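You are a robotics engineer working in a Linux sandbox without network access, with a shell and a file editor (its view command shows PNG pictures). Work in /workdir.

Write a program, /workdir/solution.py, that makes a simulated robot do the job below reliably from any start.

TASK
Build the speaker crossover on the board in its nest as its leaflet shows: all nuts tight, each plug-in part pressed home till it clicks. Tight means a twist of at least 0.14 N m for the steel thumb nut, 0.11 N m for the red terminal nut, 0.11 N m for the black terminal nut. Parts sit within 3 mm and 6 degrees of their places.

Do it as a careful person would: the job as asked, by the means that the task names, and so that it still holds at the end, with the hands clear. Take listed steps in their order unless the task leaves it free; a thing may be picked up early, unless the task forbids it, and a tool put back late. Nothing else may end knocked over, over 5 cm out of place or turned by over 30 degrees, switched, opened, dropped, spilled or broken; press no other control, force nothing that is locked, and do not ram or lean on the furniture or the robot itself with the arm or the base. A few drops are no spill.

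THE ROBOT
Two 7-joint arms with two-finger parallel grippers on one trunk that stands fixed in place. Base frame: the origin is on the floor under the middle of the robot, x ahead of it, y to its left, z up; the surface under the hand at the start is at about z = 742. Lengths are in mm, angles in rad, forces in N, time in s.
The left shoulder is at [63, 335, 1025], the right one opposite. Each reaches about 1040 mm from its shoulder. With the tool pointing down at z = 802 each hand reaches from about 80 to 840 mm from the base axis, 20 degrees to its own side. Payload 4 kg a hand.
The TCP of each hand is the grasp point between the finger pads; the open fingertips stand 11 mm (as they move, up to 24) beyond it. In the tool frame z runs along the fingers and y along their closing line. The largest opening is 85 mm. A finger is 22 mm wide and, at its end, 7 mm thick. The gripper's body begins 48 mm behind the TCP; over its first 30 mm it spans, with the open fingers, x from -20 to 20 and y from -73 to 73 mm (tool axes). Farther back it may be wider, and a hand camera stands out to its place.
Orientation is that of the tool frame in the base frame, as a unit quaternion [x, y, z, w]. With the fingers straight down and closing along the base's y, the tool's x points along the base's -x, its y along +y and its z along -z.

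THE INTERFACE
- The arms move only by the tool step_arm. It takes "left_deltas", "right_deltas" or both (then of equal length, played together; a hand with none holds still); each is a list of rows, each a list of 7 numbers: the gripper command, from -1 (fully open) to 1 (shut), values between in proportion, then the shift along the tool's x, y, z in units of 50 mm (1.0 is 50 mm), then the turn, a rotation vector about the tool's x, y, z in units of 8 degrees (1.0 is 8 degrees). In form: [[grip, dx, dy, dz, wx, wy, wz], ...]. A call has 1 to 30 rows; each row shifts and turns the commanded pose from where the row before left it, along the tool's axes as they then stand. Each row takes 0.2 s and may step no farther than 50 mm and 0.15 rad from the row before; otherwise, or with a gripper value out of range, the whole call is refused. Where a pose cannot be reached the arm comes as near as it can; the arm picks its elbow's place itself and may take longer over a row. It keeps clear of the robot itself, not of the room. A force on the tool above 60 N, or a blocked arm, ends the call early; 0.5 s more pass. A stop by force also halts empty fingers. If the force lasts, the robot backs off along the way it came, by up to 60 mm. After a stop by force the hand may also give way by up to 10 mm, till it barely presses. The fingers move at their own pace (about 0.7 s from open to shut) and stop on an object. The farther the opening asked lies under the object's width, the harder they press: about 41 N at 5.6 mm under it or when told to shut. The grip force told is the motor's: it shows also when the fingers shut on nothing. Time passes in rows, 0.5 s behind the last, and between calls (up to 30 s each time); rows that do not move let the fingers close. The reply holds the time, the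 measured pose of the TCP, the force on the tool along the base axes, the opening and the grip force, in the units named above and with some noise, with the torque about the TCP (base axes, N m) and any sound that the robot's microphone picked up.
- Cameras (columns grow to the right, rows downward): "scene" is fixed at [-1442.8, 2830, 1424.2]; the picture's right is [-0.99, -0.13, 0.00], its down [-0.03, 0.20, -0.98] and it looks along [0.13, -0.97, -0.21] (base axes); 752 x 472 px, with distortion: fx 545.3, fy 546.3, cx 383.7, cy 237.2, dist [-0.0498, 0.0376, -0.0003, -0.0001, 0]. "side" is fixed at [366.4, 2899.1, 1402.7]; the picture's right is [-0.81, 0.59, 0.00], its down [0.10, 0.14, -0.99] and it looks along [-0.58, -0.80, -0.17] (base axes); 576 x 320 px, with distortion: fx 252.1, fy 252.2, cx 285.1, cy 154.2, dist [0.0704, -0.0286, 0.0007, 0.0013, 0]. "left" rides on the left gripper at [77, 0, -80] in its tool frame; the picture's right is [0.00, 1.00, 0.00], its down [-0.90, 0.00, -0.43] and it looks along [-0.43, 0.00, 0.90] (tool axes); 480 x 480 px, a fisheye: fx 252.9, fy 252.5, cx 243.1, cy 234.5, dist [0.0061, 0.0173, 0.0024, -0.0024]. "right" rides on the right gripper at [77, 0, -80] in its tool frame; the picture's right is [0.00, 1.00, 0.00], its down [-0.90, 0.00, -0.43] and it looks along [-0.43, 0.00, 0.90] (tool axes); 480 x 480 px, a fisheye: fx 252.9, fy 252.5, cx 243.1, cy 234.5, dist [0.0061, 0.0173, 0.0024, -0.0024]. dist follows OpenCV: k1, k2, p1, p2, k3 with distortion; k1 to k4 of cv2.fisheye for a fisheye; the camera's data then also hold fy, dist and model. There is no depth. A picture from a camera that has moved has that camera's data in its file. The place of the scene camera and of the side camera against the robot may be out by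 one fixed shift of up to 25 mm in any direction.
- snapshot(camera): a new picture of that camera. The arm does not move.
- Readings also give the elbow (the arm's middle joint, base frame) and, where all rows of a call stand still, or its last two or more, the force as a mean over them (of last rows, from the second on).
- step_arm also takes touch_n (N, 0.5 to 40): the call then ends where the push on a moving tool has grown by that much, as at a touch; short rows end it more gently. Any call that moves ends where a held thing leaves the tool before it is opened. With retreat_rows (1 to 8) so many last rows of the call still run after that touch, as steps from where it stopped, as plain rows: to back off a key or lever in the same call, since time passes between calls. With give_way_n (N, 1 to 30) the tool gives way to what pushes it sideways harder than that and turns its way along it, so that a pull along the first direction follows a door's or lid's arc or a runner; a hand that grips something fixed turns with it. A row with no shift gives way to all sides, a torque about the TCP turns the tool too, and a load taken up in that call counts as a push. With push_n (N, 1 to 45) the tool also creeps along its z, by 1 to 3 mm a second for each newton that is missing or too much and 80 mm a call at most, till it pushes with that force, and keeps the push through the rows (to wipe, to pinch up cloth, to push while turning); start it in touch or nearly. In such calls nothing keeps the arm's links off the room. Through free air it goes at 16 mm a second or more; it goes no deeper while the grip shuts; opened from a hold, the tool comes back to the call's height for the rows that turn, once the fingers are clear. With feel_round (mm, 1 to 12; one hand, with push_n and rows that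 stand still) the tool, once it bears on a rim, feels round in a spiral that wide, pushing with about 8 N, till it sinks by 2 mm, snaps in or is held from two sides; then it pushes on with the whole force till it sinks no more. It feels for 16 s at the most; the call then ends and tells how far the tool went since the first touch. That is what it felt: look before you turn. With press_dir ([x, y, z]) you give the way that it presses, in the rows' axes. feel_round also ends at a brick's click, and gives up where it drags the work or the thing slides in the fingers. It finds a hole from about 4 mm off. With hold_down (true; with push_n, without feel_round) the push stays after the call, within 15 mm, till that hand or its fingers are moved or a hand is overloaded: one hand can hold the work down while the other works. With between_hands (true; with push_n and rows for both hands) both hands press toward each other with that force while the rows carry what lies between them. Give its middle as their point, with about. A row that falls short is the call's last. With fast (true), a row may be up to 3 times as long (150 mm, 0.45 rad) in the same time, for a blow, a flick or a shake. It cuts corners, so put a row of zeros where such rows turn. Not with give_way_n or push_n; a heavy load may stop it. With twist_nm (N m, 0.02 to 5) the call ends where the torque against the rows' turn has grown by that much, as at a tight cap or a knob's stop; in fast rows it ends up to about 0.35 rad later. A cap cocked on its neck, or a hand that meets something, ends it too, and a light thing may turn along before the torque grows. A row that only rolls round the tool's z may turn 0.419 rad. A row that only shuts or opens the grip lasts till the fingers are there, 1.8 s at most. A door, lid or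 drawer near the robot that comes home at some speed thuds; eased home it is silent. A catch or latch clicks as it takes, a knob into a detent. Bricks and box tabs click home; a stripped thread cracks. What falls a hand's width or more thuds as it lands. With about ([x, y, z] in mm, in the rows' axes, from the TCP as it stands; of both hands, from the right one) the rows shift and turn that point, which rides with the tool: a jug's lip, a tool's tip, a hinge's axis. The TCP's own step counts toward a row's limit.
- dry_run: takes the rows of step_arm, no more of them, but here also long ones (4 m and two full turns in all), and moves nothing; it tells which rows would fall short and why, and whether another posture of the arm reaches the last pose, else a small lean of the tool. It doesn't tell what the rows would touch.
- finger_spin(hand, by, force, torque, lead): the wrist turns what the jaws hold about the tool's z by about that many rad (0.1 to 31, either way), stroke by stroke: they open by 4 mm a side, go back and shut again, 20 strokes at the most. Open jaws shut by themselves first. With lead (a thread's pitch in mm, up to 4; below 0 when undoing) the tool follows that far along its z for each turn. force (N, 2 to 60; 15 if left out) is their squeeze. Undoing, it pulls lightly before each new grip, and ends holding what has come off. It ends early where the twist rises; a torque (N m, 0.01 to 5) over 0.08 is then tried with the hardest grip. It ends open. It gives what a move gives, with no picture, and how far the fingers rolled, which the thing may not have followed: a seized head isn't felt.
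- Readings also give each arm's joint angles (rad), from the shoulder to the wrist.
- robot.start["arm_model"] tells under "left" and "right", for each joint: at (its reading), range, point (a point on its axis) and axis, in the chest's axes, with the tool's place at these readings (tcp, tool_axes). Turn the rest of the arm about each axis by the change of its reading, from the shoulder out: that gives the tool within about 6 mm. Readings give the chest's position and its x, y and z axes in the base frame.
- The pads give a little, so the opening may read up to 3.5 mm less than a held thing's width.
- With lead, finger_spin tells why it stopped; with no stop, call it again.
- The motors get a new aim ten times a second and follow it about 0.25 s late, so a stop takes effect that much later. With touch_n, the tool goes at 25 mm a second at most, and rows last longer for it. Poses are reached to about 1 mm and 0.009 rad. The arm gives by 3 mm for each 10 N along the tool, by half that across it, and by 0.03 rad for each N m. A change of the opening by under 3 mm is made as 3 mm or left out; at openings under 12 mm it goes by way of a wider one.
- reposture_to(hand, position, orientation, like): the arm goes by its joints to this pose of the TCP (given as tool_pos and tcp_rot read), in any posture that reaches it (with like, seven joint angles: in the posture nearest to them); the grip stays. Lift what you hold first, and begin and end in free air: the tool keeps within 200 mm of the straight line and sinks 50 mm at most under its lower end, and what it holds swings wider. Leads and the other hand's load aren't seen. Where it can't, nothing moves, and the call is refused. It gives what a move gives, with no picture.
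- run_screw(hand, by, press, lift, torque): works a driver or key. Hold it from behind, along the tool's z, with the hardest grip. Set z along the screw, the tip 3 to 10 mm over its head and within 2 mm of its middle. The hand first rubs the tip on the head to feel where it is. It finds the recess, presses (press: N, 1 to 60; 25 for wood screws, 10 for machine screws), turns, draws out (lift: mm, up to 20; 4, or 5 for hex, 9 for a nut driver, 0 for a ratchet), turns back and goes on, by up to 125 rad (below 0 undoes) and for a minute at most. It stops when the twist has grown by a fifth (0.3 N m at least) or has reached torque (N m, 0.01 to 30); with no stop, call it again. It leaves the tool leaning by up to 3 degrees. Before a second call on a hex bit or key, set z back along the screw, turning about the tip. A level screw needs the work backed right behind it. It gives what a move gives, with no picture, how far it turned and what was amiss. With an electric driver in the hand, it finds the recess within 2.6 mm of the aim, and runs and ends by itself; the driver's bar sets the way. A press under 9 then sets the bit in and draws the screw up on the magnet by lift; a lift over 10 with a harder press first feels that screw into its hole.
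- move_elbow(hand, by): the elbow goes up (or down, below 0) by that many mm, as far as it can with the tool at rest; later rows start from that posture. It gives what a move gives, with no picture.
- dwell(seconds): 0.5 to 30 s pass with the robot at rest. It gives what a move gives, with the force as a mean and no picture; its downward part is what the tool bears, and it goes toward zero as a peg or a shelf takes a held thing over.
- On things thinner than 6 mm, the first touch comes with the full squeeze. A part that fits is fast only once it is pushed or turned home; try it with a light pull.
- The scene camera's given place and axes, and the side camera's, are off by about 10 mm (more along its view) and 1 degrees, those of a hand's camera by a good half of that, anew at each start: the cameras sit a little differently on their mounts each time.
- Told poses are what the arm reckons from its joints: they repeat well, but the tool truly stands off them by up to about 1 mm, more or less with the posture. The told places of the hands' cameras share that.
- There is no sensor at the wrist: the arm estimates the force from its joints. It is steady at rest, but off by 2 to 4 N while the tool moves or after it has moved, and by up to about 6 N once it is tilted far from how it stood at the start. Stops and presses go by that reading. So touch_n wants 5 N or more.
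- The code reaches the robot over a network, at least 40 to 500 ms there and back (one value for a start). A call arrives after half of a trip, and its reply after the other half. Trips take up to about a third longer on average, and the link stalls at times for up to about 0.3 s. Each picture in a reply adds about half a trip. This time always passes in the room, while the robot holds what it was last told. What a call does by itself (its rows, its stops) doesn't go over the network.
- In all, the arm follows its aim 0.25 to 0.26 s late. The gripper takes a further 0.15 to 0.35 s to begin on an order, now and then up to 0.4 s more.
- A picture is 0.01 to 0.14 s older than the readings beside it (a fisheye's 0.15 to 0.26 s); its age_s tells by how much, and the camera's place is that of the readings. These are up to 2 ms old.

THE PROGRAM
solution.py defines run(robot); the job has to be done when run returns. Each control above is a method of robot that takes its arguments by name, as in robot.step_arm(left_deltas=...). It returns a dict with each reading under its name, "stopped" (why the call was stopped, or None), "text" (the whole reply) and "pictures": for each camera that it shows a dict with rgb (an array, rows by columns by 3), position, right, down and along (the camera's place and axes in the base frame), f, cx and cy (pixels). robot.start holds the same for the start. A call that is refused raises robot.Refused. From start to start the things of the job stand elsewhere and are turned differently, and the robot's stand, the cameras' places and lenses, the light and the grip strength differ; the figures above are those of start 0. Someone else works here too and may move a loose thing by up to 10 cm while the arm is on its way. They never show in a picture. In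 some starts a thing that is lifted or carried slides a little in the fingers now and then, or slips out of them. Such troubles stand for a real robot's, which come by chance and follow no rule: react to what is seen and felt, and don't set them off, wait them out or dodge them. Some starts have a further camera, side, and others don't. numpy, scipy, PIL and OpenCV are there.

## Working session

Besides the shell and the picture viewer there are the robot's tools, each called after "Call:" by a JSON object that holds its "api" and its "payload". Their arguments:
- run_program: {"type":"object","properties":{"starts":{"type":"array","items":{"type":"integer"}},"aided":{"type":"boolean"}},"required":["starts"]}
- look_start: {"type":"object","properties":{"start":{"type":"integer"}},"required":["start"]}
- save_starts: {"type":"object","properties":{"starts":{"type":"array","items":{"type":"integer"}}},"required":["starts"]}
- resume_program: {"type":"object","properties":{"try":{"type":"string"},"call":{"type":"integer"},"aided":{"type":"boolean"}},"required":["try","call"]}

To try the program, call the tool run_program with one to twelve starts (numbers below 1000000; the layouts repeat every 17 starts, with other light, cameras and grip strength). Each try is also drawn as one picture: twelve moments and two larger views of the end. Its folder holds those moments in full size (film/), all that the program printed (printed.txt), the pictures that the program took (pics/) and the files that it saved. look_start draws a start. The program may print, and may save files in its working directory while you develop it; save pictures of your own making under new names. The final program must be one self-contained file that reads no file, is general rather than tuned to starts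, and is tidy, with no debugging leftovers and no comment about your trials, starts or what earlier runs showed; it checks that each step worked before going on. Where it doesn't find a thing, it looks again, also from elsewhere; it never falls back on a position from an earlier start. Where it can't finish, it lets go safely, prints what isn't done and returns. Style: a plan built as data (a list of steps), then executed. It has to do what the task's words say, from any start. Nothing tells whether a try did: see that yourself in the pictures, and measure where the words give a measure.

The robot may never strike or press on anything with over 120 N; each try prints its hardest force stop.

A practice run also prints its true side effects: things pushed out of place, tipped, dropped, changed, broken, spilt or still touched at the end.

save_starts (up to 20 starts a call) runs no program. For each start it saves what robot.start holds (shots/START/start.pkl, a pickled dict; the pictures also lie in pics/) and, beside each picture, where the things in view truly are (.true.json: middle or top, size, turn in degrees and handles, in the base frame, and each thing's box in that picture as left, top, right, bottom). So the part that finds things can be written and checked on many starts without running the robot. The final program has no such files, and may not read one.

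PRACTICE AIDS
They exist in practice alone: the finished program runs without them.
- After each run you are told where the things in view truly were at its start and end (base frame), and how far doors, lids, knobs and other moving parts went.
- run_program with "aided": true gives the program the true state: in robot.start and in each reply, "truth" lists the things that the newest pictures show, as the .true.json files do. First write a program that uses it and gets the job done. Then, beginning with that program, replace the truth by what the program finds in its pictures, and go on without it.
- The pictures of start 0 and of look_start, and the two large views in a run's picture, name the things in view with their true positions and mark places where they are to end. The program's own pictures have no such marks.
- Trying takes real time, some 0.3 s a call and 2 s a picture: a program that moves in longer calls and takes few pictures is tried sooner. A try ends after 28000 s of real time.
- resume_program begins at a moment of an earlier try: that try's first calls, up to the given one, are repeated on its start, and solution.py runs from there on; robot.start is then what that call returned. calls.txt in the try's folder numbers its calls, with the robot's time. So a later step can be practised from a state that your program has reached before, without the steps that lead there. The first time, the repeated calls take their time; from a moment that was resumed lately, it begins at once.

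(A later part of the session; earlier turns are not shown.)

```bash
cd /workdir; cat src/10_head.py
```

```text
"""Builds the speaker crossover with the right hand, guided by that hand's camera.

Lengths are in mm, angles in degrees (joints in rad), forces in N. A frame is a 4 x 4 matrix.
"""
import functools
import itertools
from dataclasses import dataclass

import cv2
import numpy as np
from scipy import ndimage
from scipy.optimize import least_squares
from scipy.spatial.transform import Rotation


# ------------------------------------------------------------------ the kit


@dataclass(frozen=True)
class Kind:
    """A kind of part. Its frame is at its middle, with z up when it is mounted."""

    name: str
    size: tuple
    colour: tuple
    grip_depth: float      # how far below its top the fingertips reach when it is mounted
    bore: float = 0.0
    foot: float = 0.0      # height of the narrow foot under a nut's knurled body
    other_colour: tuple = None

    @property
    def round(self):
        return self.bore > 0

    @property
    def half(self):
        return np.array(self.size) / 2


COPPER, GLEAM = (165, 85, 35), (255, 255, 255)
RED_NUT = Kind("red terminal nut", (20, 20, 18), (170, 63, 49), 8, 6.6, 4.5)
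BLACK_NUT = Kind("black terminal nut", (20, 20, 18), (54, 51, 44), 8, 6.6, 4.5)
THUMB_NUT = Kind("steel thumb nut", (22, 22, 14), (183, 171, 153), 9, 6.6, 3.5, other_colour=GLEAM)
LARGE_COIL = Kind("large coil", (56, 56, 26), (70, 64, 58), 17, 8.0, other_colour=COPPER)
MEDIUM_COIL = Kind("medium coil", (44, 44, 22), (70, 64, 58), 14, 8.0, other_colour=COPPER)
SMALL_COIL = Kind("small coil", (34, 34, 18), (70, 64, 58), 11, 8.0, other_colour=COPPER)
DISC = Kind("clamp disc", (27, 27, 8), (239, 227, 206), 6, 7.4, other_colour=GLEAM)
RED_CAP = Kind("red capacitor", (40, 22, 30), (200, 78, 61), 21)
YELLOW_CAP = Kind("yellow capacitor", (32, 18, 26), (201, 161, 41), 17)
BLUE_CAP = Kind("blue capacitor", (25, 14, 22), (82, 131, 172), 13)
RESISTOR = Kind("white resistor", (18, 12, 34), (208, 194, 166), 23)
FUSE = Kind("pink fuse", (20, 10, 20), (215, 108, 128), 12)
LOW_PLUG = Kind("green LOW plug", (24, 16, 20), (78, 150, 75), 12)
HIGH_PLUG = Kind("orange HIGH plug", (20, 14, 20), (225, 125, 45), 12)


@dataclass(frozen=True)
class Step:
    """One part of the leaflet: how it goes on, and where, in the board's frame."""

    action: str
    kind: Kind
    x: float
    y: float
    seat: float = 0.0      # height of the part's underside when it is home
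    entry: float = 5.0     # height of the stud's tip or the socket's rim
    twist: float = 0.0     # least twist of a tight nut, N m


PLAN = [
    Step("screw", BLACK_NUT, -64, 72, seat=12, entry=22, twist=0.11),
    Step("screw", RED_NUT, -64, 112, seat=12, entry=22, twist=0.11),
    Step("slide", LARGE_COIL, 46, 85, entry=46),
    Step("slide", MEDIUM_COIL, 46, 0, entry=42),
    Step("slide", SMALL_COIL, 46, -80, entry=38),
    Step("slide", DISC, 46, 85, seat=26, entry=46),
    Step("slide", DISC, 46, 0, seat=22, entry=42),
    Step("slide", DISC, 46, -80, seat=18, entry=38),
    Step("screw", THUMB_NUT, 46, 85, seat=34, entry=46, twist=0.14),
    Step("screw", THUMB_NUT, 46, 0, seat=30, entry=42, twist=0.14),
    Step("screw", THUMB_NUT, 46, -80, seat=26, entry=38, twist=0.14),
    Step("plug", BLUE_CAP, -16, -92),
    Step("plug", BLUE_CAP, -16, -34),
    Step("plug", YELLOW_CAP, -16, 28),
    Step("plug", RED_CAP, -16, 92),
    Step("plug", HIGH_PLUG, -64, -106),
    Step("plug", LOW_PLUG, -64, -69),
    Step("plug", FUSE, -64, -32),
    Step("plug", RESISTOR, -64, 2),
    Step("plug", RESISTOR, -64, 35),
]
SOCKETS = [step for step in PLAN if step.action == "plug"]
KINDS = list(dict.fromkeys(step.kind for step in PLAN))

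# The board's frame is at the middle of its top face, with x away from the robot.
BOARD_HALF = (85, 130)
BOARD_COLOUR, MAT_COLOUR, BENCH_COLOUR = (215, 165, 90), (92, 107, 120), (160, 125, 84)
RINGS = [(46, 85, 29.6), (46, 0, 23.7), (46, -80, 18.7)]
TRACKS = [(7.9, -76, 81), (-40.15, -102, 104)]
EDGE_ROUNDING = 0.2
THREAD_PITCH, FOOT_RADIUS = 1.0, 6.5
SOCKET_WALL, SOCKET_PLAY, SOCKET_HEIGHT, SOCKET_CHAMFER = 3.35, 0.4, 4.8, 3.0
MAT_EDGE, MAT_HALF_WIDTH = -120, 367
MAT_LEVEL, BENCH_LEVEL = -18.0, -20.0
BOARD_TOP = 742 - MAT_LEVEL


class Trouble(Exception):
    """A step did not work out."""


# ------------------------------------------------------------------ geometry

UP = np.array([0, 0, 1.0])


def frame(position=(0, 0, 0), axes=None):
    result = np.eye(4)
    result[:3, 3] = position
    if axes is not None:
        result[:3, :3] = axes
    return result


def turn(vector):
    return Rotation.from_rotvec(np.array(vector, float), degrees=True).as_matrix()


def nudge(six):
    """The frame of a small shift and a turn about its own origin."""
    return frame(six[:3], turn(six[3:]))


def moved(thing, six):
    """A frame shifted along, and turned in place about, its parent's axes."""
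    return frame(thing[:3, 3] + six[:3], turn(six[3:]) @ thing[:3, :3])


def apply(transform, points):
    return np.asarray(points, float) @ transform[:3, :3].T + transform[:3, 3]


def inverse(transform):
    return frame(-transform[:3, 3] @ transform[:3, :3], transform[:3, :3].T)


def unit(vectors):
    return vectors / (np.linalg.norm(vectors, axis=-1, keepdims=True) + 1e-12)


def heading(vector):
    return np.degrees(np.arctan2(vector[1], vector[0]))


def angle_between(a, b):
    return np.degrees(np.arccos(np.clip(unit(np.asarray(a, float)) @ unit(np.asarray(b, float)), -1, 1)))


def lifted(thing, height):
    return frame(thing[:3, 3] + height * UP, thing[:3, :3])


def six_between(start, end):
    """The shift and turn that lead from one frame to the other, in the first one's axes."""
    change = inverse(start) @ end
    return np.r_[change[:3, 3], Rotation.from_matrix(change[:3, :3]).as_rotvec(degrees=True)]


def frames_between(start, end, stride):
    """Evenly spaced frames from just after `start` to `end`."""
    change = six_between(start, end)
    count = int(max(np.linalg.norm(change[:3]) / stride, np.linalg.norm(change[3:]) / 7.5)) + 1
    return [start @ nudge(change * (index + 1) / count) for index in range(count)]


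def nearest_axes(columns):
    left, _, right = np.linalg.svd(np.array(columns, float).T)
    return left @ right


def squared(axes, direction):
    """The axes turned just enough for the nearest of them to lie along the direction."""
    nearest = axes[:, abs(direction @ axes).argmax()]
    across = np.cross(nearest * np.sign(nearest @ direction), direction)
    return turn(unit(across) * np.degrees(np.arcsin(np.linalg.norm(across)))) @ axes


@dataclass
class Solid:
    """A box, or a cylinder about its frame's z."""

    frame: np.ndarray
    half: np.ndarray
    round: bool = False

    @staticmethod
    def spanning(one, other, round=False):
        one, other = np.array(one, float), np.array(other, float)
        return Solid(frame((one + other) / 2), abs(other - one) / 2, round)

    def within(self, parent):
        return Solid(parent @ self.frame, self.half, self.round)

    def grown(self, margin):
        return Solid(self.frame, self.half + margin, self.round)

    def gaps(self, points):
        """How far each point is from the solid; below zero inside it."""
        local = abs(apply(inverse(self.frame), points))
        if self.round:
            local[..., :2] = np.hypot(local[..., :1], local[..., 1:2]) * (1, 0)
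        excess = local - self.half
        return np.linalg.norm(np.maximum(excess, 0), axis=-1) + np.minimum(excess.max(-1), 0)

    def hides(self, eye, points):
        """For each point, whether the solid's box stands between it and the eye."""
        local = inverse(self.frame)
        start = apply(local, eye)
        way = apply(local, points) - start + 1e-9
        first, second = (-self.half - start) / way, (self.half - start) / way
        enter, leave = np.minimum(first, second).max(-1), np.maximum(first, second).min(-1)
        return (enter < leave) & (enter < 1) & (leave > 0)

    def skin(self, spacing):
        """Points all over the surface."""
        ticks = [np.linspace(-half, half, int(2 * half / spacing) + 2) for half in self.half]
        grid = np.stack(np.meshgrid(*ticks), -1).reshape(-1, 3)
        grid = grid[(abs(grid) > self.half - 1e-6).any(1)]
        if self.round:
            grid[:, :2] = unit(grid[:, :2]) * abs(grid[:, :2]).max(1, keepdims=True)
        return apply(self.frame, grid)


@dataclass(eq=False)
class Part:
    kind: Kind
    frame: np.ndarray

    @property
    def solid(self):
        return Solid(self.frame, self.kind.half, self.kind.round)

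    def levelled(self, tipping=np.eye(3)):
        """The axes with which the part would rest on a level surface, after being tipped."""
        axes = tipping @ self.frame[:3, :3]
        if self.kind.round and abs(axes[2, 2]) < 0.9:
            axes = axes @ turn(UP * heading(axes[2]))
        return squared(axes, UP)

    def reach(self, direction):
        """How far the part reaches from its middle in a direction."""
        x, y, z = abs(direction @ self.frame[:3, :3]) * self.kind.half
        return (np.hypot(x, y) if self.kind.round else x + y) + z

    def skin(self, spacing):
        """Points all over the surface, a nut's foot being narrower than its body."""
        points = Solid(np.eye(4), self.kind.half, self.kind.round).skin(spacing)
        points[points[:, 2] < self.kind.foot - self.kind.half[2] - 0.1, :2] *= FOOT_RADIUS / self.kind.half[0]
        return apply(self.frame, points)

    @property
    def turns_to_go(self):
        """How many quarter turns it takes to set the part upright."""
        top = abs(self.frame[2, 2]) if self.kind.round and not self.kind.foot else self.frame[2, 2]
        return round(np.degrees(np.arccos(np.clip(top, -1, 1))) / 90)


# ------------------------------------------------------------------ the hand's shape

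CAMERA_MOUNT = frame((77, 0, -80), [[0, -0.90283, -0.43], [1, 0, 0], [0, -0.43, 0.90283]])
FULL_OPENING = 85.0
FINGER_HALF_WIDTH = 11.0
PALM = Solid.spanning((-30, -25, -100), (30, 25, -57))
HAND_BODY = [Solid.spanning((-38, -38, -140), (38, 38, -68), round=True),
             Solid.spanning((-46, -46, -200), (46, 46, -125), round=True),
             Solid.spanning((-58, -19, -125), (-30, 19, -85)),
             Solid.spanning((68, -13, -135), (100, 13, -80)),
             Solid.spanning((40, -45, -185), (80, 45, -135))]


def hand_axes(yaw, tilt=0.0):
    """At yaw 0 the camera is on the robot's side of the fingers; a positive tilt raises it."""
    return Rotation.from_euler("ZY", [yaw, tilt], degrees=True).as_matrix() @ np.diag([-1.0, 1, -1])


def fingertip(opening):
    """How far the fingertips stand beyond the TCP; they swing on links."""
    return np.sqrt(57.15 ** 2 - (opening / 2 - 6) ** 2) - 32.8


def fingers(opening):
    """The pads, their backs and the links, in the tool's frame."""
    gap, tip = opening / 2, fingertip(opening)
    # Half the width, the inner and outer y, and how far behind the fingertip each box begins and ends.
    boxes = [(11, gap, gap + 7.5, 0, 38), (8, gap + 7, gap + 14.5, 6, 40), (20, gap, gap + 19, 37, 48),
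             (18, 0.8 * gap, gap + 33, 44, 58), (20, 0.3 * gap, min(gap + 48, 75), 58, 72),
             (20, 0, max(gap + 33, 64), 72, 120)]
    return [Solid.spanning((-half, side * inner, tip - begin), (half, side * outer, tip - end))
            for half, inner, outer, begin, end in boxes for side in (-1, 1)] + [PALM]


@functools.cache
def hand_points(opening):
    """Points all over the hand, each with the room that it needs round it."""
    solids = fingers(opening)
    groups = [(solids[:4], 7, 0), (solids[4:8], 10, 3), (solids[8:] + HAND_BODY, 16, 7)]
    skins = [(solid.skin(spacing), room) for group, spacing, room in groups for solid in group]
    return np.vstack([skin for skin, _ in skins]), np.concatenate([np.full(len(skin), room) for skin, room in skins])
```

```bash
cd /workdir; cat src/30_parts.py src/35_stray.py
```

```text
# ------------------------------------------------------------------ seeing the leaflet

LEAFLET = Solid.spanning((0, -210, 0), (12, 210, 260))


def leaflet_frame(board, x, y, yaw):
    return board @ frame((x, y, MAT_LEVEL), turn((0, 0, yaw)) @ turn((0, 30, 0)))


def find_leaflet(views, board):
    """The leaning leaflet, found by the white margin along its foot and sides."""
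    foot = np.linspace((0, -100, 0), (0, 100, 0), 12)
    sides = np.vstack([np.linspace((0, y, 8), (0, y, 60), 6) for y in (-210, 210)])

    def whitest(choices, edge, inward):
        probes = np.array([apply(leaflet_frame(board, *choice), [edge + 3 * inward, edge - 3 * inward]) for choice in choices])
        contrast = sum(-np.diff(view.colours(probes).min(-1), axis=1)[:, 0].clip(-60, 60) * view.shows(probes).all(1)
                       for view in views)
        return choices[contrast.sum(1).argmax()]

    x, _, yaw = whitest(list(itertools.product(range(110, 300, 2), [0], range(-10, 11))), foot, UP)
    slope = np.tan(np.radians(yaw))
    x, y, yaw = whitest([(x - slope * y, y, yaw) for y in range(-200, 201, 2)], sides, -unit(sides * (0, 1, 0)))
    return LEAFLET.within(leaflet_frame(board, x, y, yaw))


# ------------------------------------------------------------------ seeing the parts

UPRIGHT, ON_ITS_BACK, ON_ITS_END = np.eye(3), turn((90, 0, 0)), turn((0, 90, 0))


def stances(kind):
    """The ways in which a part can rest; the first is the one it comes in."""
    return [UPRIGHT, ON_ITS_BACK] if kind.round else [ON_ITS_BACK, UPRIGHT, ON_ITS_END]


def box_edges(kind, eye):
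    """The edges of a plug-in part that face an eye given in the part's frame."""
    for one, other in itertools.combinations(np.vstack([np.eye(3), -np.eye(3)]), 2):
        along, middle = 1 - abs(one) - abs(other), (one + other) * (kind.half - EDGE_ROUNDING)
        if one @ other == 0 and max((eye - middle) @ one, (eye - middle) @ other) > 0:
            yield middle + np.linspace(-0.7, 0.7, 6)[:, None] * along * kind.half, along, ANY_EDGE


def round_edges(kind, eye):
    """The same for a nut, coil or disc."""
    radius, _, top = kind.half
    body = Solid.spanning((-radius, -radius, kind.foot - top), kind.half)
    rims = [(top, radius, 28), (kind.foot - top, radius, 28)] + [(-top, FOOT_RADIUS, 18)] * (kind.foot > 0)
    for height, rim, count in rims:
        points, outward, along = circle(height * UP, rim, count)
        shows = (((eye - points) * outward).sum(1) > 0) | (height * (eye[2] - height) > 0)
        shows &= (rim == radius) | ~body.hides(eye, points)
        yield points[shows], along[shows], ANY_EDGE
    if abs(eye[2]) > top:
        yield *circle(np.sign(eye[2]) * top * UP, kind.bore / 2, 10)[::2], ANY_EDGE
    if np.hypot(*eye[:2]) > 4 * radius:
        for side in (-1, 1):
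            limb = turn(UP * side * np.degrees(np.arccos(radius / np.hypot(*eye[:2])))) @ unit(eye * (1, 1, 0))
            yield limb * radius + np.linspace(kind.foot - 0.7 * top, 0.7 * top, 4)[:, None] * UP, UP, ANY_EDGE


def part_edges(view, part):
    edges = round_edges if part.kind.round else box_edges
    return Outline.join(list(edges(part.kind, apply(inverse(part.frame), view.eye))))


def part_outline(view, part, solids=()):
    """The edges of a part that a picture shows."""
    outline = part_edges(view, part)
    return outline.only(view.shows(apply(part.frame, outline.points), solids))


def nearest_views(views, part, solids, count):
    """The closest of the views that show a part."""
    showing = [view for view in views if view.shows(part.solid.skin(100), solids).mean() > 0.7]
    return sorted(showing, key=lambda view: np.linalg.norm(view.eye - part.frame[:3, 3]))[:count]


def fit_part(views, part, solids, spread, reaches):
    """The part moved onto its edges in the pictures, and the share of its edges that they bear out."""
    outlines = [part_outline(view, part, solids) for view in views]
    change, support = fit_outlines(views, outlines, lambda view, six: inverse(view.camera) @ moved(part.frame, six),
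                                   spread, reaches)
    return Part(part.kind, moved(part.frame, change)), support


def fit_resting(views, part, bench, solids, reaches):
    """The same for a part at rest: it is kept level if it lies flat on the bench."""
    if level := bench.settled(part):
        return fit_part(views, level, solids, (3, 3, 0.1, 0, 0, 5), reaches)
    return fit_part(views, part, solids, (3, 3, 0.5, 2, 2, 5), reaches)


def edge_field(views, corner, size, solids):
    """The edges on a rectangle, a point for each mm, as complex numbers of twice their direction."""
    coarse = 8
    grid = apply(corner, plane_grid((3.5, 3.5), size, coarse, 0))
    fine = tuple(coarse * count for count in grid.shape[1::-1])
    total, weights = 0, 1e-12
    for view in views:
        shows = cv2.erode(view.shows(grid, solids).astype(np.float32), np.ones((3, 3)))
        weight = cv2.resize(shows * (300 / np.linalg.norm(grid - view.eye, axis=-1).astype(np.float32)) ** 6, fine)
        image = np.sqrt(view.sample(cv2.resize(view.project(grid).astype(np.float32), fine)) + 4)
        down, across = (cv2.Sobel(image, cv2.CV_32F, *order, scale=1 / 8) for order in ((0, 1), (1, 0)))
        tensor = ((down + 1j * across) ** 2).sum(-1)
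        total = total + weight * tensor / (cv2.dilate(abs(tensor), np.ones((5, 5))) + 0.04)
        weights = weights + weight
    return total / weights


def top_outline(kind, axes):
    """The rim of a resting part's top, as a pattern to lay on an edge field."""
    if kind.round and axes[2, 2] > 0.9:
        points, outward, _ = map(np.vstack, zip(circle(0, kind.half[0], 90), circle(0, kind.bore / 2, 20)))
    else:
        sides = [(side * axis, other * (kind.half @ abs(other @ axes)))
                 for axis, other in itertools.permutations([unit(a) for a in axes.T if abs(a[2]) < 0.1]) for side in (1, -1)]
        points = np.vstack([out * (kind.half @ abs(out @ axes)) + np.linspace(-0.85, 0.85, 25)[:, None] * along
                            for out, along in sides])
        outward = np.repeat([out for out, _ in sides], 25, 0)
    reach = int(np.linalg.norm(points, axis=1).max()) + 2
    pattern = np.zeros((2 * reach + 1, 2 * reach + 1), np.complex64)
    np.add.at(pattern, tuple(np.rint(points[:, :2] + reach).astype(int).T), (outward[:, 0] + 1j * outward[:, 1]) ** 2)
    return pattern / len(points)


def likely_places(field, corner, kind, stance):
    """The parts whose tops fit an edge field best, each with how well."""
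    best, best_yaw = np.full(field.shape, -1, np.float32), np.zeros(field.shape, np.int16)
    real, imaginary = field.real.copy(), field.imag.copy()
    for yaw in [0] if kind.round and stance is UPRIGHT else range(0, 180, 10):
        pattern = top_outline(kind, turn((0, 0, yaw)) @ stance)
        score = cv2.filter2D(real, -1, pattern.real.copy()) + cv2.filter2D(imaginary, -1, pattern.imag.copy())
        best_yaw[score > best] = yaw
        best = np.maximum(best, score)
    peaks = np.argwhere((best == cv2.dilate(best, np.ones((15, 15)))) & (best > 0.2))
    depth = abs(stance[2]) @ kind.half
    for row, column in sorted(peaks, key=lambda peak: -best[tuple(peak)])[:30]:
        axes = turn((0, 0, best_yaw[row, column])) @ stance
        yield Part(kind, corner @ frame((row, column, -depth), axes)), best[row, column]


@functools.lru_cache(32)
def white_balance(view, bench):
    """The gains that give the mat and the bench their usual colours in a picture."""
    points = plane_grid((-360, -440), (160, 340), 20, MAT_LEVEL).reshape(-1, 3)
    usual = np.where(on_mat(points)[:, None], MAT_COLOUR, BENCH_COLOUR)
    points = apply(bench.board, points)
    shows = view.shows(points, [NEST.within(bench.board).grown(10)])
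    return np.median((usual / (view.colours(points) + 1))[shows], 0) if shows.any() else np.ones(3)


def colour_misfit(views, part, bench):
    """How far the part's top is from its kind's colour, allowing for shade and glare."""
    points = part.solid.grown(-2).skin(4)
    points = points[points[:, 2] > points[:, 2].max() - 2] + 2 * UP
    seen = np.array([np.median(view.colours(points)[shows], 0) * white_balance(view, bench)
                     for view in views if (shows := view.shows(points)).mean() > 0.5])
    if not len(seen):
        return np.inf
    shade, glare = (values.reshape(-1, 1) for values in np.meshgrid(np.arange(0.5, 1.5, 0.05), np.arange(0, 200, 6)))
    gaps = np.sqrt(seen[seen.sum(1).argmin()]) - np.sqrt(np.minimum(shade * part.kind.colour + glare, 270))
    return np.sqrt(((gaps / 0.5) ** 2).sum(1, keepdims=True) + ((shade - 1) / 0.25) ** 2 + glare / 25).min()


def print_misfit(view, part, solids):
    """How badly the ink on a part's faces agrees with its labels: one on the top, one high on each broad side."""
    u, v = np.meshgrid(*[np.linspace(-0.8, 0.8, 17)] * 2)
    side_label = (abs(u) < 0.65) * (np.exp(-((v - 0.47) / 0.18) ** 2) + 0.3 * (abs(v + 0.2) < 0.25))
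    top_label = (abs(u) < 0.7) * np.exp(-(v / 0.35) ** 2)
    x, y, z = np.eye(3)
    faces = [(y, x, z, side_label), (-y, x, z, side_label), (z, x, y, top_label)]
    trend = np.stack([1 + 0 * u, u, v], -1).reshape(-1, 3)
    misfit = 0.0
    for normal, across, upward, label in faces:
        points = apply(part.frame, (normal + u[..., None] * across + v[..., None] * upward) * part.kind.half)
        sight = view.eye - points[8, 8]
        facing = unit(sight) @ part.frame[:3, :3] @ normal
        if facing > 0.3 and view.shows(points, solids).all():
            ink = np.log(view.colours(points).sum(-1) + 20).ravel() * (1 if part.kind is RED_CAP else -1)
            label = label.ravel() - trend @ np.linalg.lstsq(trend, label.ravel(), rcond=None)[0]
            contrast = np.clip(ink @ label / (label @ label), -0.3, 0.3)
            misfit += (0.04 - contrast) * facing * (150 / np.linalg.norm(sight)) ** 2
    return misfit


def read_print(views, part, solids):
    """The part with its top end where its print shows it to be."""
    length, _, height = part.kind.size
    angles = [0] if part.kind.round else range(0, 360, 90 if abs(length - height) < 5 else 180)
    choices = [Part(part.kind, part.frame @ nudge((0, 0, 0, 0, angle, 0))) for angle in angles]
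    return min(choices, key=lambda choice: sum(print_misfit(view, choice, solids) for view in views))


def find_parts(views, wanted, bench, low, high, any_stance):
    """Finds parts of the wanted kinds between two corners given in the board's frame."""
    screens = [bench.leaflet.grown(8), NEST.within(bench.board)]
    taken = screens + [part.solid for part in bench.loose]
    candidates = []
    resting = [(abs(stance[2]) @ kind.size, kind, stance) for kind in dict.fromkeys(wanted)
               for stance in stances(kind)[:None if any_stance else 1]]
    for height, group in itertools.groupby(sorted(resting, key=lambda one: one[0]), lambda one: round(one[0])):
        corner = bench.board @ frame((*low, (MAT_LEVEL + BENCH_LEVEL) / 2 + height))
        field = edge_field(views, corner, np.subtract(high, low), screens)
        for _, kind, stance in group:
            for part, score in likely_places(field, corner, kind, stance):
                near = nearest_views(views, part, screens, 4)
                if not near or min(solid.gaps(part.frame[:3, 3]) for solid in taken) < 2:
                    continue
                if (misfit := colour_misfit(near, part, bench)) < 3.5:
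                    part, support = fit_resting(near, part, bench, screens, (3, 2))
                    candidates.append((score + support - 0.06 * misfit ** 2, part, near))
                    part.stats = (score, support, misfit)  #dev
    missing, found = list(wanted), []
    for merit, part, near in sorted(candidates, key=lambda candidate: -candidate[0]):
        if merit > 0.75 and part.kind in missing and all(other.solid.gaps(part.frame[:3, 3]) > 2 for other in found):
            missing.remove(part.kind)
            found.append(read_print(near, part, screens))
            found[-1].stats = (merit, *part.stats)  #dev
    find_parts.candidates = [(merit, part) for merit, part, _ in candidates]  #dev
    return found


# ------------------------------------------------------------------ seeing a part that has fallen


def colour_likelihood(colours, usual):
    """The log likelihood of colours on a surface, in any shade or glare."""
    usual = np.array(usual, float)
    spread = 0.25 ** 2 * np.outer(usual, usual) + 18 ** 2 + 5 ** 2 * np.eye(3)
    gaps = colours - 0.85 * usual - 8
    return -((gaps @ np.linalg.inv(spread) * gaps).sum(-1) + np.log(np.linalg.det(spread))) / 2


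def colour_map(view, kind, bench):
    """For each pixel, from -1 to 1, how much more it looks like a kind of part than like the background."""
    colours = np.where(view.rgb > 248, 255, np.minimum(view.rgb * white_balance(view, bench), 255))
    own, other = (np.max([colour_likelihood(colours, usual) for usual in group], 0)
                  for group in ([kind.colour, kind.other_colour or kind.colour], [BOARD_COLOUR, MAT_COLOUR, BENCH_COLOUR]))
    return np.tanh((own - np.maximum(other, -14)) / 2).astype(np.float32)


def likeness(view, image, solid):
    """The mean of a colour map over a solid."""
    return view.sample(view.project(solid.grown(-2).skin(5)), image).mean()


def colour_spots(views, kind, bench, low, high):
    """The places between two corners of the board's frame where the pictures show a kind's colour; the best first."""
    step, solids = 4.0, bench.screens()
    grid = np.stack([plane_grid(low, high, step, z) for z in np.arange(BENCH_LEVEL + 3, 60, step)])
    free = (grid[..., 2] < BENCH_LEVEL + max(kind.size)) | (NEST.gaps(grid * (1, 1, 0)) < 10)
    grid = apply(bench.board, grid)
    for solid in solids:
        free[free] = solid.gaps(grid[free]) > 1
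    votes, count = np.zeros((2, *free.shape))
    for view in views:
        image = colour_map(view, kind, bench)
        lookalikes = [solid for solid in bench.things() if likeness(view, image, solid) > -0.4]
        for layer, cells in enumerate(free & (np.linalg.norm(grid - view.eye, axis=-1) < 380)):
            points = grid[layer][cells]
            behind = view.eye + (points - view.eye) * (view.eye[2] - bench.level(view.eye)) / (view.eye[2] - points[:, 2:])
            telling = (view.shows(points, solids) & view.shows(behind, [bench.leaflet, GREY_MAT.within(bench.board), *lookalikes])
                       & (BENCH_TOP.within(bench.board).gaps(behind) < 3))
            votes[layer][cells] += telling * view.sample(view.project(grid[layer]), image)[cells][:, 0]
            count[layer][cells] += telling
    filled = np.clip(2 * votes / (count + 0.5) - 0.6, 0, 1) * (count > 1)
    bulk = ndimage.gaussian_filter(filled, np.cbrt(np.prod(kind.size)) / step / 4, mode="constant")
    peaks = (bulk == ndimage.maximum_filter(bulk, 7)) & (bulk > 0.15)
    colour_spots.bulk = -np.sort(-bulk[peaks])  #dev
    return list(grid[peaks][np.argsort(-bulk[peaks])])


def edge_matcher(view, middle, shifts, radius):
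    """A function that tells how well a part at `middle` fits the picture's edges after each of the shifts."""
    distance = np.linalg.norm(middle - view.eye)
    axes = Rotation.align_vectors([middle - view.eye], [UP])[0].as_matrix()
    cells = np.rint(shifts @ axes[:, :2]).astype(int)
    reach, radius = abs(cells).max(), int(1.3 * radius)
    half = reach + radius + 8
    field = edge_field([view], frame(middle, axes) @ frame((-half, -half, 0)), (2 * half, 2 * half), ())
    maps = [cv2.dilate(np.maximum(0, -(field * np.exp(-2j * angle)).real), np.ones((3, 3)))
            for angle in np.arange(8) * np.pi / 8]
    windows = np.lib.stride_tricks.sliding_window_view(np.float32(maps) ** 2, (2 * reach + 1,) * 2, (1, 2))

    def fits(part):
        outline = part_edges(view, part)
        points, along = (vectors @ part.frame[:3, :3].T @ axes for vectors in (outline.points, outline.along))
        rows, columns = np.rint(points[:, :2] / (1 + points[:, 2:] / distance)).astype(int).T + half - reach
        directions = np.rint(np.arctan2(along[:, 1], along[:, 0]) * 8 / np.pi).astype(int) % 8
        return windows[directions, rows, columns].mean(0)[tuple(cells.T + reach)]

    return fits


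def fit_anywhere(views, kind, middle, bench):
    """The part that lies near a place, however it is turned, and how well the pictures bear it out."""
    solids, images = bench.screens(), [colour_map(view, kind, bench) for view in views]
    shifts = np.array(list(itertools.product(np.linspace(-1, 1, 17), repeat=3))) * (8 + 0.4 * kind.half.max())
    promise = sum(view.sample(view.project(middle + shifts), cv2.GaussianBlur(image, (0, 0), 5))[:, 0]
                  for view, image in zip(views, images))
    promise = 0.15 * promise - np.any([solid.gaps(middle + shifts) < kind.half.min() - 3 for solid in solids], 0)
    matchers = [edge_matcher(view, middle, shifts, np.linalg.norm(kind.half)) for view in views]
    guesses = []
    for angles in itertools.product(range(0, 360, 15), range(0, 181 if kind.foot else 91, 15),
                                    [0] if kind.round else range(0, 180, 15)):
        if angles[1] % 180 or not angles[0]:
            axes = Rotation.from_euler("ZXZ", angles, degrees=True).as_matrix()
            scores = promise + sum(fits(Part(kind, frame(middle, axes))) for fits in matchers)
            guesses.append((scores.max(), Part(kind, frame(middle + shifts[scores.argmax()], axes))))
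    results = []
    for score, part in sorted(guesses, key=lambda guess: -guess[0])[:20]:
        for reaches in ((5, 3), (3, 2)):
            part, support = fit_part(views, part, solids[1:], (3, 3, 3, 8, 8, 8), reaches)
        colour = np.mean([likeness(view, image, part.solid) for view, image in zip(views, images)])
        results.append((part, support + 0.2 * min(colour, 0.5) - 0.05 * bench.unrest(part)))
        part.stats = (score / len(views), support, colour, bench.unrest(part))  #dev
    fit_anywhere.results = results  #dev
    part, merit = max(results, key=lambda result: result[1])
    fit_anywhere.stats = np.array(part.stats)  #dev
    return read_print(views, part, solids[1:]), merit
```

```bash
cd /workdir; cat src/50_arm.py; cat tmp/t_reach.py; cat dev/build.sh; cat dev/ed.py
```

```text
# ------------------------------------------------------------------ the arm's shape


class Chain:
    """The kinematics of the right arm."""

    def __init__(self, start):
        model, chest = start["arm_model"]["right"], np.array(start["chest position"])
        self.home = np.array(model["at"])
        self.limits = np.array(model["range"])
        self.points = model["point"] + chest
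        self.axes = unit(np.array(model["axis"], float))
        self.tool = frame(model["tcp"] + chest, nearest_axes(model["tool_axes"]))
        self.shoulder = self.points[1]
        self.upper_arm, self.forearm = np.linalg.norm(np.diff(self.points[1::2], axis=0), axis=1)
        self.wrist = apply(inverse(self.tool), self.points[5])

    def forward(self, joints):
        """The tool's frame, and a point on each joint's axis with that axis."""
        turns = Rotation.from_rotvec(self.axes * (joints - self.home)[:, None]).as_matrix()
        link, points, axes = np.eye(4), [], []
        for point, axis, axes_turned in zip(self.points, self.axes, turns):
            points.append(apply(link, point))
            axes.append(link[:3, :3] @ axis)
            link = link @ frame(point - axes_turned @ point, axes_turned)
        return link @ self.tool, np.array(points), np.array(axes)

    def settle(self, joints, goal, free=slice(None)):
        """The joints that reach the goal by the least motion, as the robot picks them; or None."""
        joints = joints.copy()
        for _ in range(25):
            tool, points, axes = self.forward(joints)
            error = np.r_[(goal[:3, 3] - tool[:3, 3]) / 1000,
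                          Rotation.from_matrix(goal[:3, :3] @ tool[:3, :3].T).as_rotvec()]
            if abs(error).max() < 3e-4:
                return (joints + np.pi) % (2 * np.pi) - np.pi
            rates = np.vstack([np.cross(axes, tool[:3, 3] - points).T / 1000, axes.T])[:, free]
            step = rates.T @ np.linalg.solve(rates @ rates.T + 1e-4 * np.eye(6), error)
            joints[free] += step / max(1, 2 * abs(step).max())
        return None

    def comfortable(self, joints):
        """Whether the joints are off their limits, and elbow and wrist are not straight."""
        return (joints is not None and joints[3] > 0.25 and joints[5] > 0.4
                and (abs(joints - self.limits.mean(1)) < np.ptp(self.limits, axis=1) / 2 - 0.06).all())

    def posture(self, goal, swing):
        """Joints for the goal with the elbow up and the upper arm rolled by `swing`; or None."""
        wrist = apply(goal, self.wrist) - self.shoulder
        distance = np.linalg.norm(wrist)
        bend = (distance ** 2 - self.upper_arm ** 2 - self.forearm ** 2) / (2 * self.upper_arm * self.forearm)
        if not -0.85 < bend < 0.98:
            return None
        elbow = np.arccos(bend)
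        lean = np.arccos(wrist[2] / distance) - np.arcsin(self.forearm * np.sin(elbow) / distance)
        joints = np.array([np.arctan2(wrist[1], wrist[0]), lean, swing, elbow, 0, 1, 0])
        tool = self.forward(joints)[0]
        joints[6] = np.radians(heading(-goal[:3, 0]) - heading(-tool[:3, 0]))
        joints = self.settle((joints + np.pi) % (2 * np.pi) - np.pi, goal, [0, 1, 3, 4, 5, 6])
        return joints if self.comfortable(joints) else None

    def follow(self, joints, goals):
        """The joints along a path of rows; None where it gets uncomfortable."""
        path = []
        for goal in goals:
            after = self.settle(joints, goal)
            if not self.comfortable(after) or abs(after - joints).max() > 0.6:
                return None
            path.append(joints := after)
        return path

    def links(self, joints):
        """The tool's frame, and points along the upper arm, forearm and wrist."""
        tool, points, _ = self.forward(joints)
        corners = [points[1], points[3], points[5], apply(tool, (0, 0, -190))]
        return tool, np.vstack([np.linspace(start, end, 9) for start, end in zip(corners, corners[1:])])


LINK_RADIUS = 62.0


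def is_clear(points, room, solids):
    """Whether every point has its room from every solid."""
    low, high = points.min(0), points.max(0)
    for solid in solids:
        middle = solid.frame[:3, 3]
        reach = abs(solid.frame[:3, :3]) @ solid.half + np.max(room)
        if ((middle + reach > low) & (middle - reach < high)).all() and (solid.gaps(points) < room).any():
            return False
    return True


def hand_is_clear(tool, opening, solids):
    points, room = hand_points(round(opening))
    return is_clear(apply(tool, points), room, solids)


# ------------------------------------------------------------------ moving the arm

LEFT_PARK = (300, 500, 1100)


class Arm:
    """The right arm. Its moves tell whether they got to their goal."""

    def __init__(self, robot):
        self.robot = robot
        self.reply = robot.start
        self.chain = Chain(robot.start)
        self.grip = self.grip_for(self.opening)
        self.mount_error = np.eye(4)
        self.clicked = False

    @property
    def tool(self):
        return frame(self.reply["right_tool_pos"], Rotation.from_quat(self.reply["right_tcp_rot"]).as_matrix())

    @property
    def joints(self):
        return np.array(self.reply["right_joint angles"])

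    @property
    def opening(self):
        return self.reply["right_width"]

    @property
    def stopped(self):
        return self.reply["stopped"] or ""

    @staticmethod
    def grip_for(opening):
        return float(np.clip(1 - 2 * opening / FULL_OPENING, -1, 1))

    def call(self, control, **arguments):
        self.reply = getattr(self.robot, control)(**arguments)
        self.clicked |= any(sound in str(self.reply.get("heard")) for sound in ("snap", "click"))

    def play(self, changes, **options):
        rows = [[self.grip, *(float(value) for value in change / np.repeat((50, 8), 3))] for change in changes]
        self.call("step_arm", right_deltas=rows, **options)

    def rest(self, rows=2, **options):
        self.play(np.zeros((rows, 6)), **options)

    def jaws(self, opening):
        self.grip = self.grip_for(opening)
        self.rest(1)

    def look(self):
        """A picture, taken once the arm is at rest."""
        self.rest()
        return View(self.robot.snapshot(camera="right")["pictures"]["right"], self.opening, self.mount_error)

    def is_at(self, goal, slack):
        return abs(six_between(goal, self.tool)).max() < slack

    def slide(self, goal, stride=25.0, **options):
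        """Goes straight to the goal."""
        for _ in range(3):
            path = [self.tool, *frames_between(self.tool, goal, stride)]
            changes = [six_between(*pair) for pair in zip(path, path[1:])]
            for first in range(0, len(changes), 30):
                self.play(changes[first:first + 30], **options)
                if self.stopped:
                    return False
            if self.is_at(goal, 2):
                return True
            if np.linalg.norm(self.reply["right_contact_force"]) > 10:
                break
        return False

    def height_over(self, goal):
        return self.tool[2, 3] - goal[2, 3]

    def lower(self, goal):
        """Goes gently down to the goal and a little past it, until something is met; tells the height over it."""
        if self.height_over(goal) > 7:
            self.slide(lifted(goal, 4), 3, touch_n=8)
        for _ in range(2):
            self.slide(lifted(goal, -3), 1, touch_n=6)
            if self.height_over(goal) < 2.5:
                break
        return self.height_over(goal)

    def press(self, forces, **options):
        """Pushes along the fingers, harder each time, until something clicks; then eases off."""
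        for force in forces:
            self.rest(6, push_n=force, **options)
            if self.clicked:
                break
        self.rest(6, push_n=2)

    def swing(self, joints, splits=2):
        """Goes to a posture by its joints; where the robot finds no way, by halves and then by rows."""
        goal = self.chain.forward(joints)[0]
        try:
            self.call("reposture_to", hand="right", position=goal[:3, 3].tolist(), like=joints.tolist(),
                      orientation=Rotation.from_matrix(goal[:3, :3]).as_quat().tolist())
        except self.robot.Refused:
            note('refused', splits, self.joints.round(2), joints.round(2))  #dev
            if not splits:
                return all(self.slide(self.chain.forward(between)[0])
                           for between in np.linspace(self.joints, joints, 4)[1:])
            return self.swing((self.joints + joints) / 2, splits - 1) and self.swing(joints, splits - 1)
        return not self.stopped and self.is_at(goal, 5)

    def spin(self, angle, torque):
        """Screws what is between the jaws clockwise; tells whether the twist rose to the torque."""
        self.call("finger_spin", hand="right", by=angle, force=20, torque=torque, lead=THREAD_PITCH)
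        self.grip = self.grip_for(self.opening)
        return "rose to the torque" in self.stopped

    def park_other_arm(self):
        """Takes the left hand out of the way."""
        axes = Rotation.from_quat(self.reply["left_tcp_rot"]).as_matrix()
        way = (np.array(LEFT_PARK) - self.reply["left_tool_pos"]) @ axes
        count = int(np.linalg.norm(way) / 40) + 1
        self.call("step_arm", left_deltas=[[-1, *(way / count / 50).tolist(), 0, 0, 0]] * count)
import sys;sys.path.insert(0,'/workdir/dev')
from data import *
from multiprocessing import Pool
import re,os
def cases(no):
    f=f'/workdir/tmp/parts{no}.pkl'
    if os.path.exists(f): return pickle.load(open(f,'rb'))
    S,I=pickle.load(open(f'/workdir/tmp/cases{no}.pkl','rb'))
    with Pool(2) as P: out=P.map(fit,[i for i in I if i[5] or i[4]])
    pickle.dump(out,open(f,'wb')); return out
def fit(s):
    run,n,name,place,t,acc=s; _,_,kind,_,bench=[r for r in records(run) if r[0]==n and r[1]=='inspected'][0]
    p,m=fit_anywhere(last_views(run,n,5),kind,place,bench); return run,n,p.frame,m,t
def one(c):
    run,n,fr,m,t=c; _,_,kind,_,bench=[r for r in records(run) if r[0]==n and r[1]=='inspected'][0]
    p=Part(kind,fr); p=bench.settled(p) or p; bench.loose.append(p); pl=Planner(Chain(pickle.load(open(f'/workdir/runs/{run}/log.pkl','rb'))[2]),bench); t0=time.time()
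    import signal,traceback
    def boom(*a): raise TimeoutError(' '.join(f.name for f in traceback.extract_stack() if 'sol.py' in f.filename)[:150])
    signal.signal(signal.SIGALRM,boom); signal.alarm(int(os.environ.get('T',8)))
    try: mv=pl.next_move(p)
    except TimeoutError as e: return True,f"{run[-3:]} {n} {kind.name[:12]} {apply(inverse(bench.board),fr[:3,3]).round()} tilt={angle_between(fr[:3,2],UP):.0f} SLOW {e} 99s"
    signal.alarm(0)
    tight=mv and mv.hold.opening-2*p.reach(mv.take.tool[:3,1])<7.5
    return (mv is None or tight or not bench.settled(p)),f"{run[-3:]} {n} {kind.name[:12]} {apply(inverse(bench.board),fr[:3,3]).round()} tilt={angle_between(fr[:3,2],UP):.0f} "+('NONE' if mv is None else f"{'TIGHT' if tight else ''} w={mv.hold.width:.0f}/{mv.hold.opening:.0f} at={(mv.hold.frame[:3,3]-(0,0,fingertip(mv.hold.width))).round()} tooltilt={angle_between(mv.take.tool[:3,2],-UP):.0f} put={mv.put is not None and round(angle_between(mv.put.tool[:3,2],-UP))}")+f" {time.time()-t0:.0f}s"
if __name__=='__main__':
    C=[c for c in cases(sys.argv[1]) if c[3]>0.5]
    C=[c for c in C if len(sys.argv)<3 or f"{c[0][-3:]}:{c[1]}" in sys.argv[2:]]
    with Pool(2) as P: [print(r[1],flush=True) for r in P.imap_unordered(one,C) if r[0] or float(r[1].split()[-1][:-1])>15]
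#!/bin/bash
# build.sh [tail.py]: dev/sol.py = src + hooks; solution.py = that + an experiment's tail.  build.sh final: src without #dev lines
cd /workdir; cat src/*.py dev/hooks.py > dev/sol.py
if [ "$1" = final ]; then cat src/*.py | grep -v '#dev$' > solution.py; else cat dev/sol.py $1 > solution.py; fi; python3 -m py_compile solution.py
def sub(path,a,b,n=1):
    s=open(path).read(); assert s.count(a)>=1,(path,a); assert n==0 or s.count(a)==n,(path,a,s.count(a)); open(path,'w').write(s.replace(a,b))
def between(path,a,b,new):
    s=open(path).read(); i=s.index(a); j=s.index(b,i) if b else len(s); open(path,'w').write(s[:i]+new+s[j:])
HEAD,VIEW,PARTS,STRAY,ARM,BENCH,JOB=['/workdir/src/'+n+'.py' for n in ('10_head','20_view','30_parts','35_stray','50_arm','55_bench','70_job')]
```

```bash
cd /workdir; dev/build.sh dev/x_full.py; cat dev/data.py; cat dev/hooks.py; cat dev/x_full.py; cat dev/x_stress.py; cat tmp/plan_all.py; ls runs | tail -30
```

```text
import sys;sys.path.insert(0,'/workdir/dev')
from sol import *; import sol, pickle,time,glob,json
from sheet import sheet
np.set_printoptions(precision=2,suppress=True,linewidth=170)
def log_of(run):
    L=[]
    with open(f'/workdir/runs/{run}/log.pkl','rb') as f:
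        while True:
            try: L.append(pickle.load(f))
            except Exception: break
    return L[0] if isinstance(L[0],list) else L
def views_of(run,me=np.eye(4),only=None):
    V=[];w=85; pics=iter(sorted(glob.glob(f'/workdir/runs/{run}/pics/*_right.png'),key=lambda p:int(p.split('/')[-1].split('_')[0]))[1:])
    for n,(name,kw,r) in enumerate(log_of(run)):
        w=r.get('right_width',w)
        if name=='snapshot':
            f=next(pics,None); p=r['pictures']['right']
            if only is not None and n not in only and len(V)>=17: continue
            if 'rgb' not in p: p['rgb']=cv2.imread(f)[:,:,::-1]
            v=View(p,w,me); v.n=n; v.truth=r.get('truth'); V.append(v)
    return V
def load(run,only=None):
    V=views_of(run,only=only); b,m,s=calibrate(V[1:8],V[8:17],spot_board(V[0]))
    for v in V: v.calibrate(m)
    return {v.n:v for v in V},b
exec(open('/workdir/dev/aid.py').read())
def truth(i):
    seen={}
    for f in glob.glob(f'/workdir/shots/{i%17}/pics/*.true.json'):
        for t in json.load(open(f))['things']: seen[(t['name'],tuple(t['centre']))]=t
    return list(seen.values())
def u8(a): return np.clip(a,0,255).astype(np.uint8)
def crop(v,point,label='',mm=26,size=250,part=None,solids=()):
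    "a crop of a view round a 3-D point, with a part's outline"
    point=np.array(point,float); c=v.project(point); R=mm*253/np.linalg.norm(point-v.eye); S=size/(2*R)
    M=np.array([[S,0,size/2-S*c[0]],[0,S,size/2-S*c[1]]]); im=cv2.warpAffine(u8(v.rgb),M,(size,size),flags=cv2.INTER_CUBIC)
    if part is not None:
        o=part_outline(v,part,solids)
        for q in v.project(apply(part.frame,o.points)): cv2.circle(im,tuple(np.rint(M@np.r_[q,1]).astype(int)),1,(0,255,0),-1)
    cv2.putText(im,f'{v.n} {label}',(3,14),0,.45,(255,255,255)); return im
def snaps(run,a,b): return [n for n,(name,_,_) in enumerate(log_of(run)) if name=='snapshot' and a<=n<=b]
def layout(i):
    "(chain, bench) of layout i as surveyed"
    st,b,m,lf,F=pickle.load(open('/workdir/dev/layouts.pkl','rb'))[i]
    bench=Bench(b); bench.leaflet=Solid(lf,LEAFLET.half); bench.loose=[Part([k for k in KINDS if k.name==n][0],fr) for n,fr in F]
    return Chain(st),bench
def records(run):
    "the (call, what, kind, args, bench) records of searches and inspections"
    out=[]; K={k.name:k for k in KINDS}
    with open(f'/workdir/runs/{run}/bench.pkl','rb') as f:
        while True:
            try: n,what,kind,args,b,lf,loose,done=pickle.load(f)
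            except EOFError: break
            bench=Bench(b); bench.leaflet=Solid(lf,LEAFLET.half); bench.loose=[Part(K[k],fr) for k,fr in loose]; bench.done=[PLAN[i] for i in done]
            out.append((n,what,K[kind],args,bench))
    return out
import functools,os
@functools.cache
def _run(run):
    L=log_of(run); f=f'/workdir/runs/{run}/cal.pkl'
    if not os.path.exists(f):
        V=views_of(run,only=[]); pickle.dump(calibrate(V[1:8],V[8:17],spot_board(V[0])),open(f,'wb'))
    pics=sorted(glob.glob(f'/workdir/runs/{run}/pics/*_right.png'),key=lambda p:int(p.split('/')[-1].split('_')[0]))[1:]
    S=[n for n,l in enumerate(L) if l[0]=='snapshot']
    return {n:(L[n][2],L[n-1][2].get('right_width',85),p) for n,p in zip(S,pics)},pickle.load(open(f,'rb'))[1]
def view_at(run,n):
    D,m=_run(run); r,w,f=D[n]; v=View({**r['pictures']['right'],'rgb':cv2.imread(f)[:,:,::-1]},w,m); v.n=n; v.truth=r.get('truth'); return v
def last_views(run,n,k): return [view_at(run,i) for i in [i for i in _run(run)[0] if i<=n][-k:]]
import sys,os,pickle; sys.path.insert(0,'/workdir/dev')
from rec import Rec
np.set_printoptions(precision=2,suppress=True,linewidth=200)
exec(open('/workdir/dev/aid.py').read())
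REC=None
Part.__repr__=lambda p: f"<{p.kind.name} {p.frame[:3,3].round(1)} top={p.frame[:3,2].round(2)} x={heading(p.frame[:,0]):.0f} {np.array(getattr(p,'stats',[]))}>"
def note(*a,truth=None,bench=None):
    if REC is None: return
    if bench is not None:
        with open('bench.pkl','ab') as f: pickle.dump((len(REC.log)-1,a[0],a[1],a[2:3] if a[0]=='inspected' else a[2:],bench.board,bench.leaflet.frame,[(p.kind.name,p.frame) for p in bench.loose],[PLAN.index(s) for s in bench.done]),f)
    if truth is not None:
        T=[part_of(t) for t in REC.log[-1][2].get('truth',[]) if kind_of(t['name']) is truth.kind]
        if T:
            r=min(T,key=lambda r:np.linalg.norm(r.frame[:3,3]-truth.frame[:3,3])); a=(*a,'ERR',(truth.frame[:3,3]-r.frame[:3,3]).round(1),*(['tilt',r.tilt] if a[0]=='inspected' else []))
    REC.note(*[round(float(x),2) if isinstance(x,(float,np.floating)) else x for x in a])
def record(robot):
    global REC
    import atexit
    REC=Rec(robot); return REC
colour_spots.bulk=np.zeros(0)
_run=run
def run(robot):
    try: _run(robot)
    except Exception:
        import traceback; note(traceback.format_exc()); print('CRASH',traceback.format_exc()[-300:]); REC.save()
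import random,traceback
def sabotage(self):
    if self.hold and random.SystemRandom().random()<0.05:
        note('DROP',self.hold.kind.name,(self.arm.tool@self.hold.frame)[:3,3]); self.arm.jaws(self.hold.width+9); self.arm.jaws(0); self.must(True)
Builder.sabotage=sabotage
def run(robot):
    robot=record(robot); b=Builder(robot); failed=[]
    try:
        b.get_ready()
        for i,step in enumerate(PLAN):
            if any((PLAN[j].x,PLAN[j].y)==(step.x,step.y) for j in failed): continue
            note('STEP',i,step.kind.name)
            try: b.do(step)
            except Trouble as t:
                note('FAILED',i,t); print('FAILED',i,t); failed.append(i); b.hold=None; b.arm.jaws(40); b.rise()
                if len(failed)>2: break
        b.finish()
    except Exception:
        note(traceback.format_exc()); print('CRASH',traceback.format_exc()[-300:])
    print('failed',failed); REC.save()
import sys;sys.path.insert(0,'/workdir/dev')
from data import *
def carry(pl,mv,visit,h,stats):
    start=pl.chain.settle(mv.take.joints,lifted(mv.take.tool,CARRY)); t=time.time()
    N=[]; sol.note=lambda *a: N.append(a); way=pl.carrying(start,visit,h,mv.hold)
    z=[(pl.chain.forward(j)[0]@mv.hold.frame)[2,3]-mv.hold.kind.half[2]-742 for j in way]
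    low=not N
    stats.append((len(way),max(z),np.mean(z),low,time.time()-t,bool(mv.put),min(j[0] for j in way),np.abs(np.diff([start,*way],axis=0)).max(1).sum()))
    return '' if low else 'H'
def play(ch,bench,stats):
    pl=Planner(ch,bench); out=[]
    for step in PLAN:
        part=next((p for p in bench.loose if p.kind is step.kind),None); n=0; tag=''
        while part:
            mv=pl.next_move(part); n+=1
            if mv is None: out.append(f'X[{part.kind.name}{apply(inverse(bench.board),part.frame[:3,3]).round()}]'); bench.loose.remove(part); break
            bench.loose.remove(part)
            if not mv.put:
                v=pl.mounting(step,mv.hold)
                out.append(str(n)+tag+('!' if v is None else carry(pl,mv,v,step.entry-step.seat+15,stats))); break
            tag+=carry(pl,mv,mv.put,CARRY,stats).lower()
            part=Part(part.kind,mv.put.tool@mv.hold.frame); bench.loose.append(part)
            if n>6: out.append('loop'); break
        bench.done.append(step)
    return ' '.join(out)
if __name__=='__main__':
    stats=[]
    for r in map(int,sys.argv[1:]):
        t0=time.time(); print(r,play(*layout(r),stats),round(time.time()-t0),flush=True)
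    S=np.array(stats,float)
    for k in (0,1): print('put' if k else 'mount','pieces zmax zmean low cpu . j1 rad',S[S[:,5]==k].mean(0),S[S[:,5]==k].max(0),S[:,6].min())
011_start516
011_start517
011_start518
011_start519
011_start520
011_start521
012_start522
012_start523
012_start524
012_start525
012_start526
012_start527
012_start528
012_start529
012_start530
012_start531
012_start532
012_start533
013_start534
013_start535
013_start536
013_start537
013_start538
013_start539
013_start540
013_start541
013_start542
013_start543
013_start544
013_start545
```

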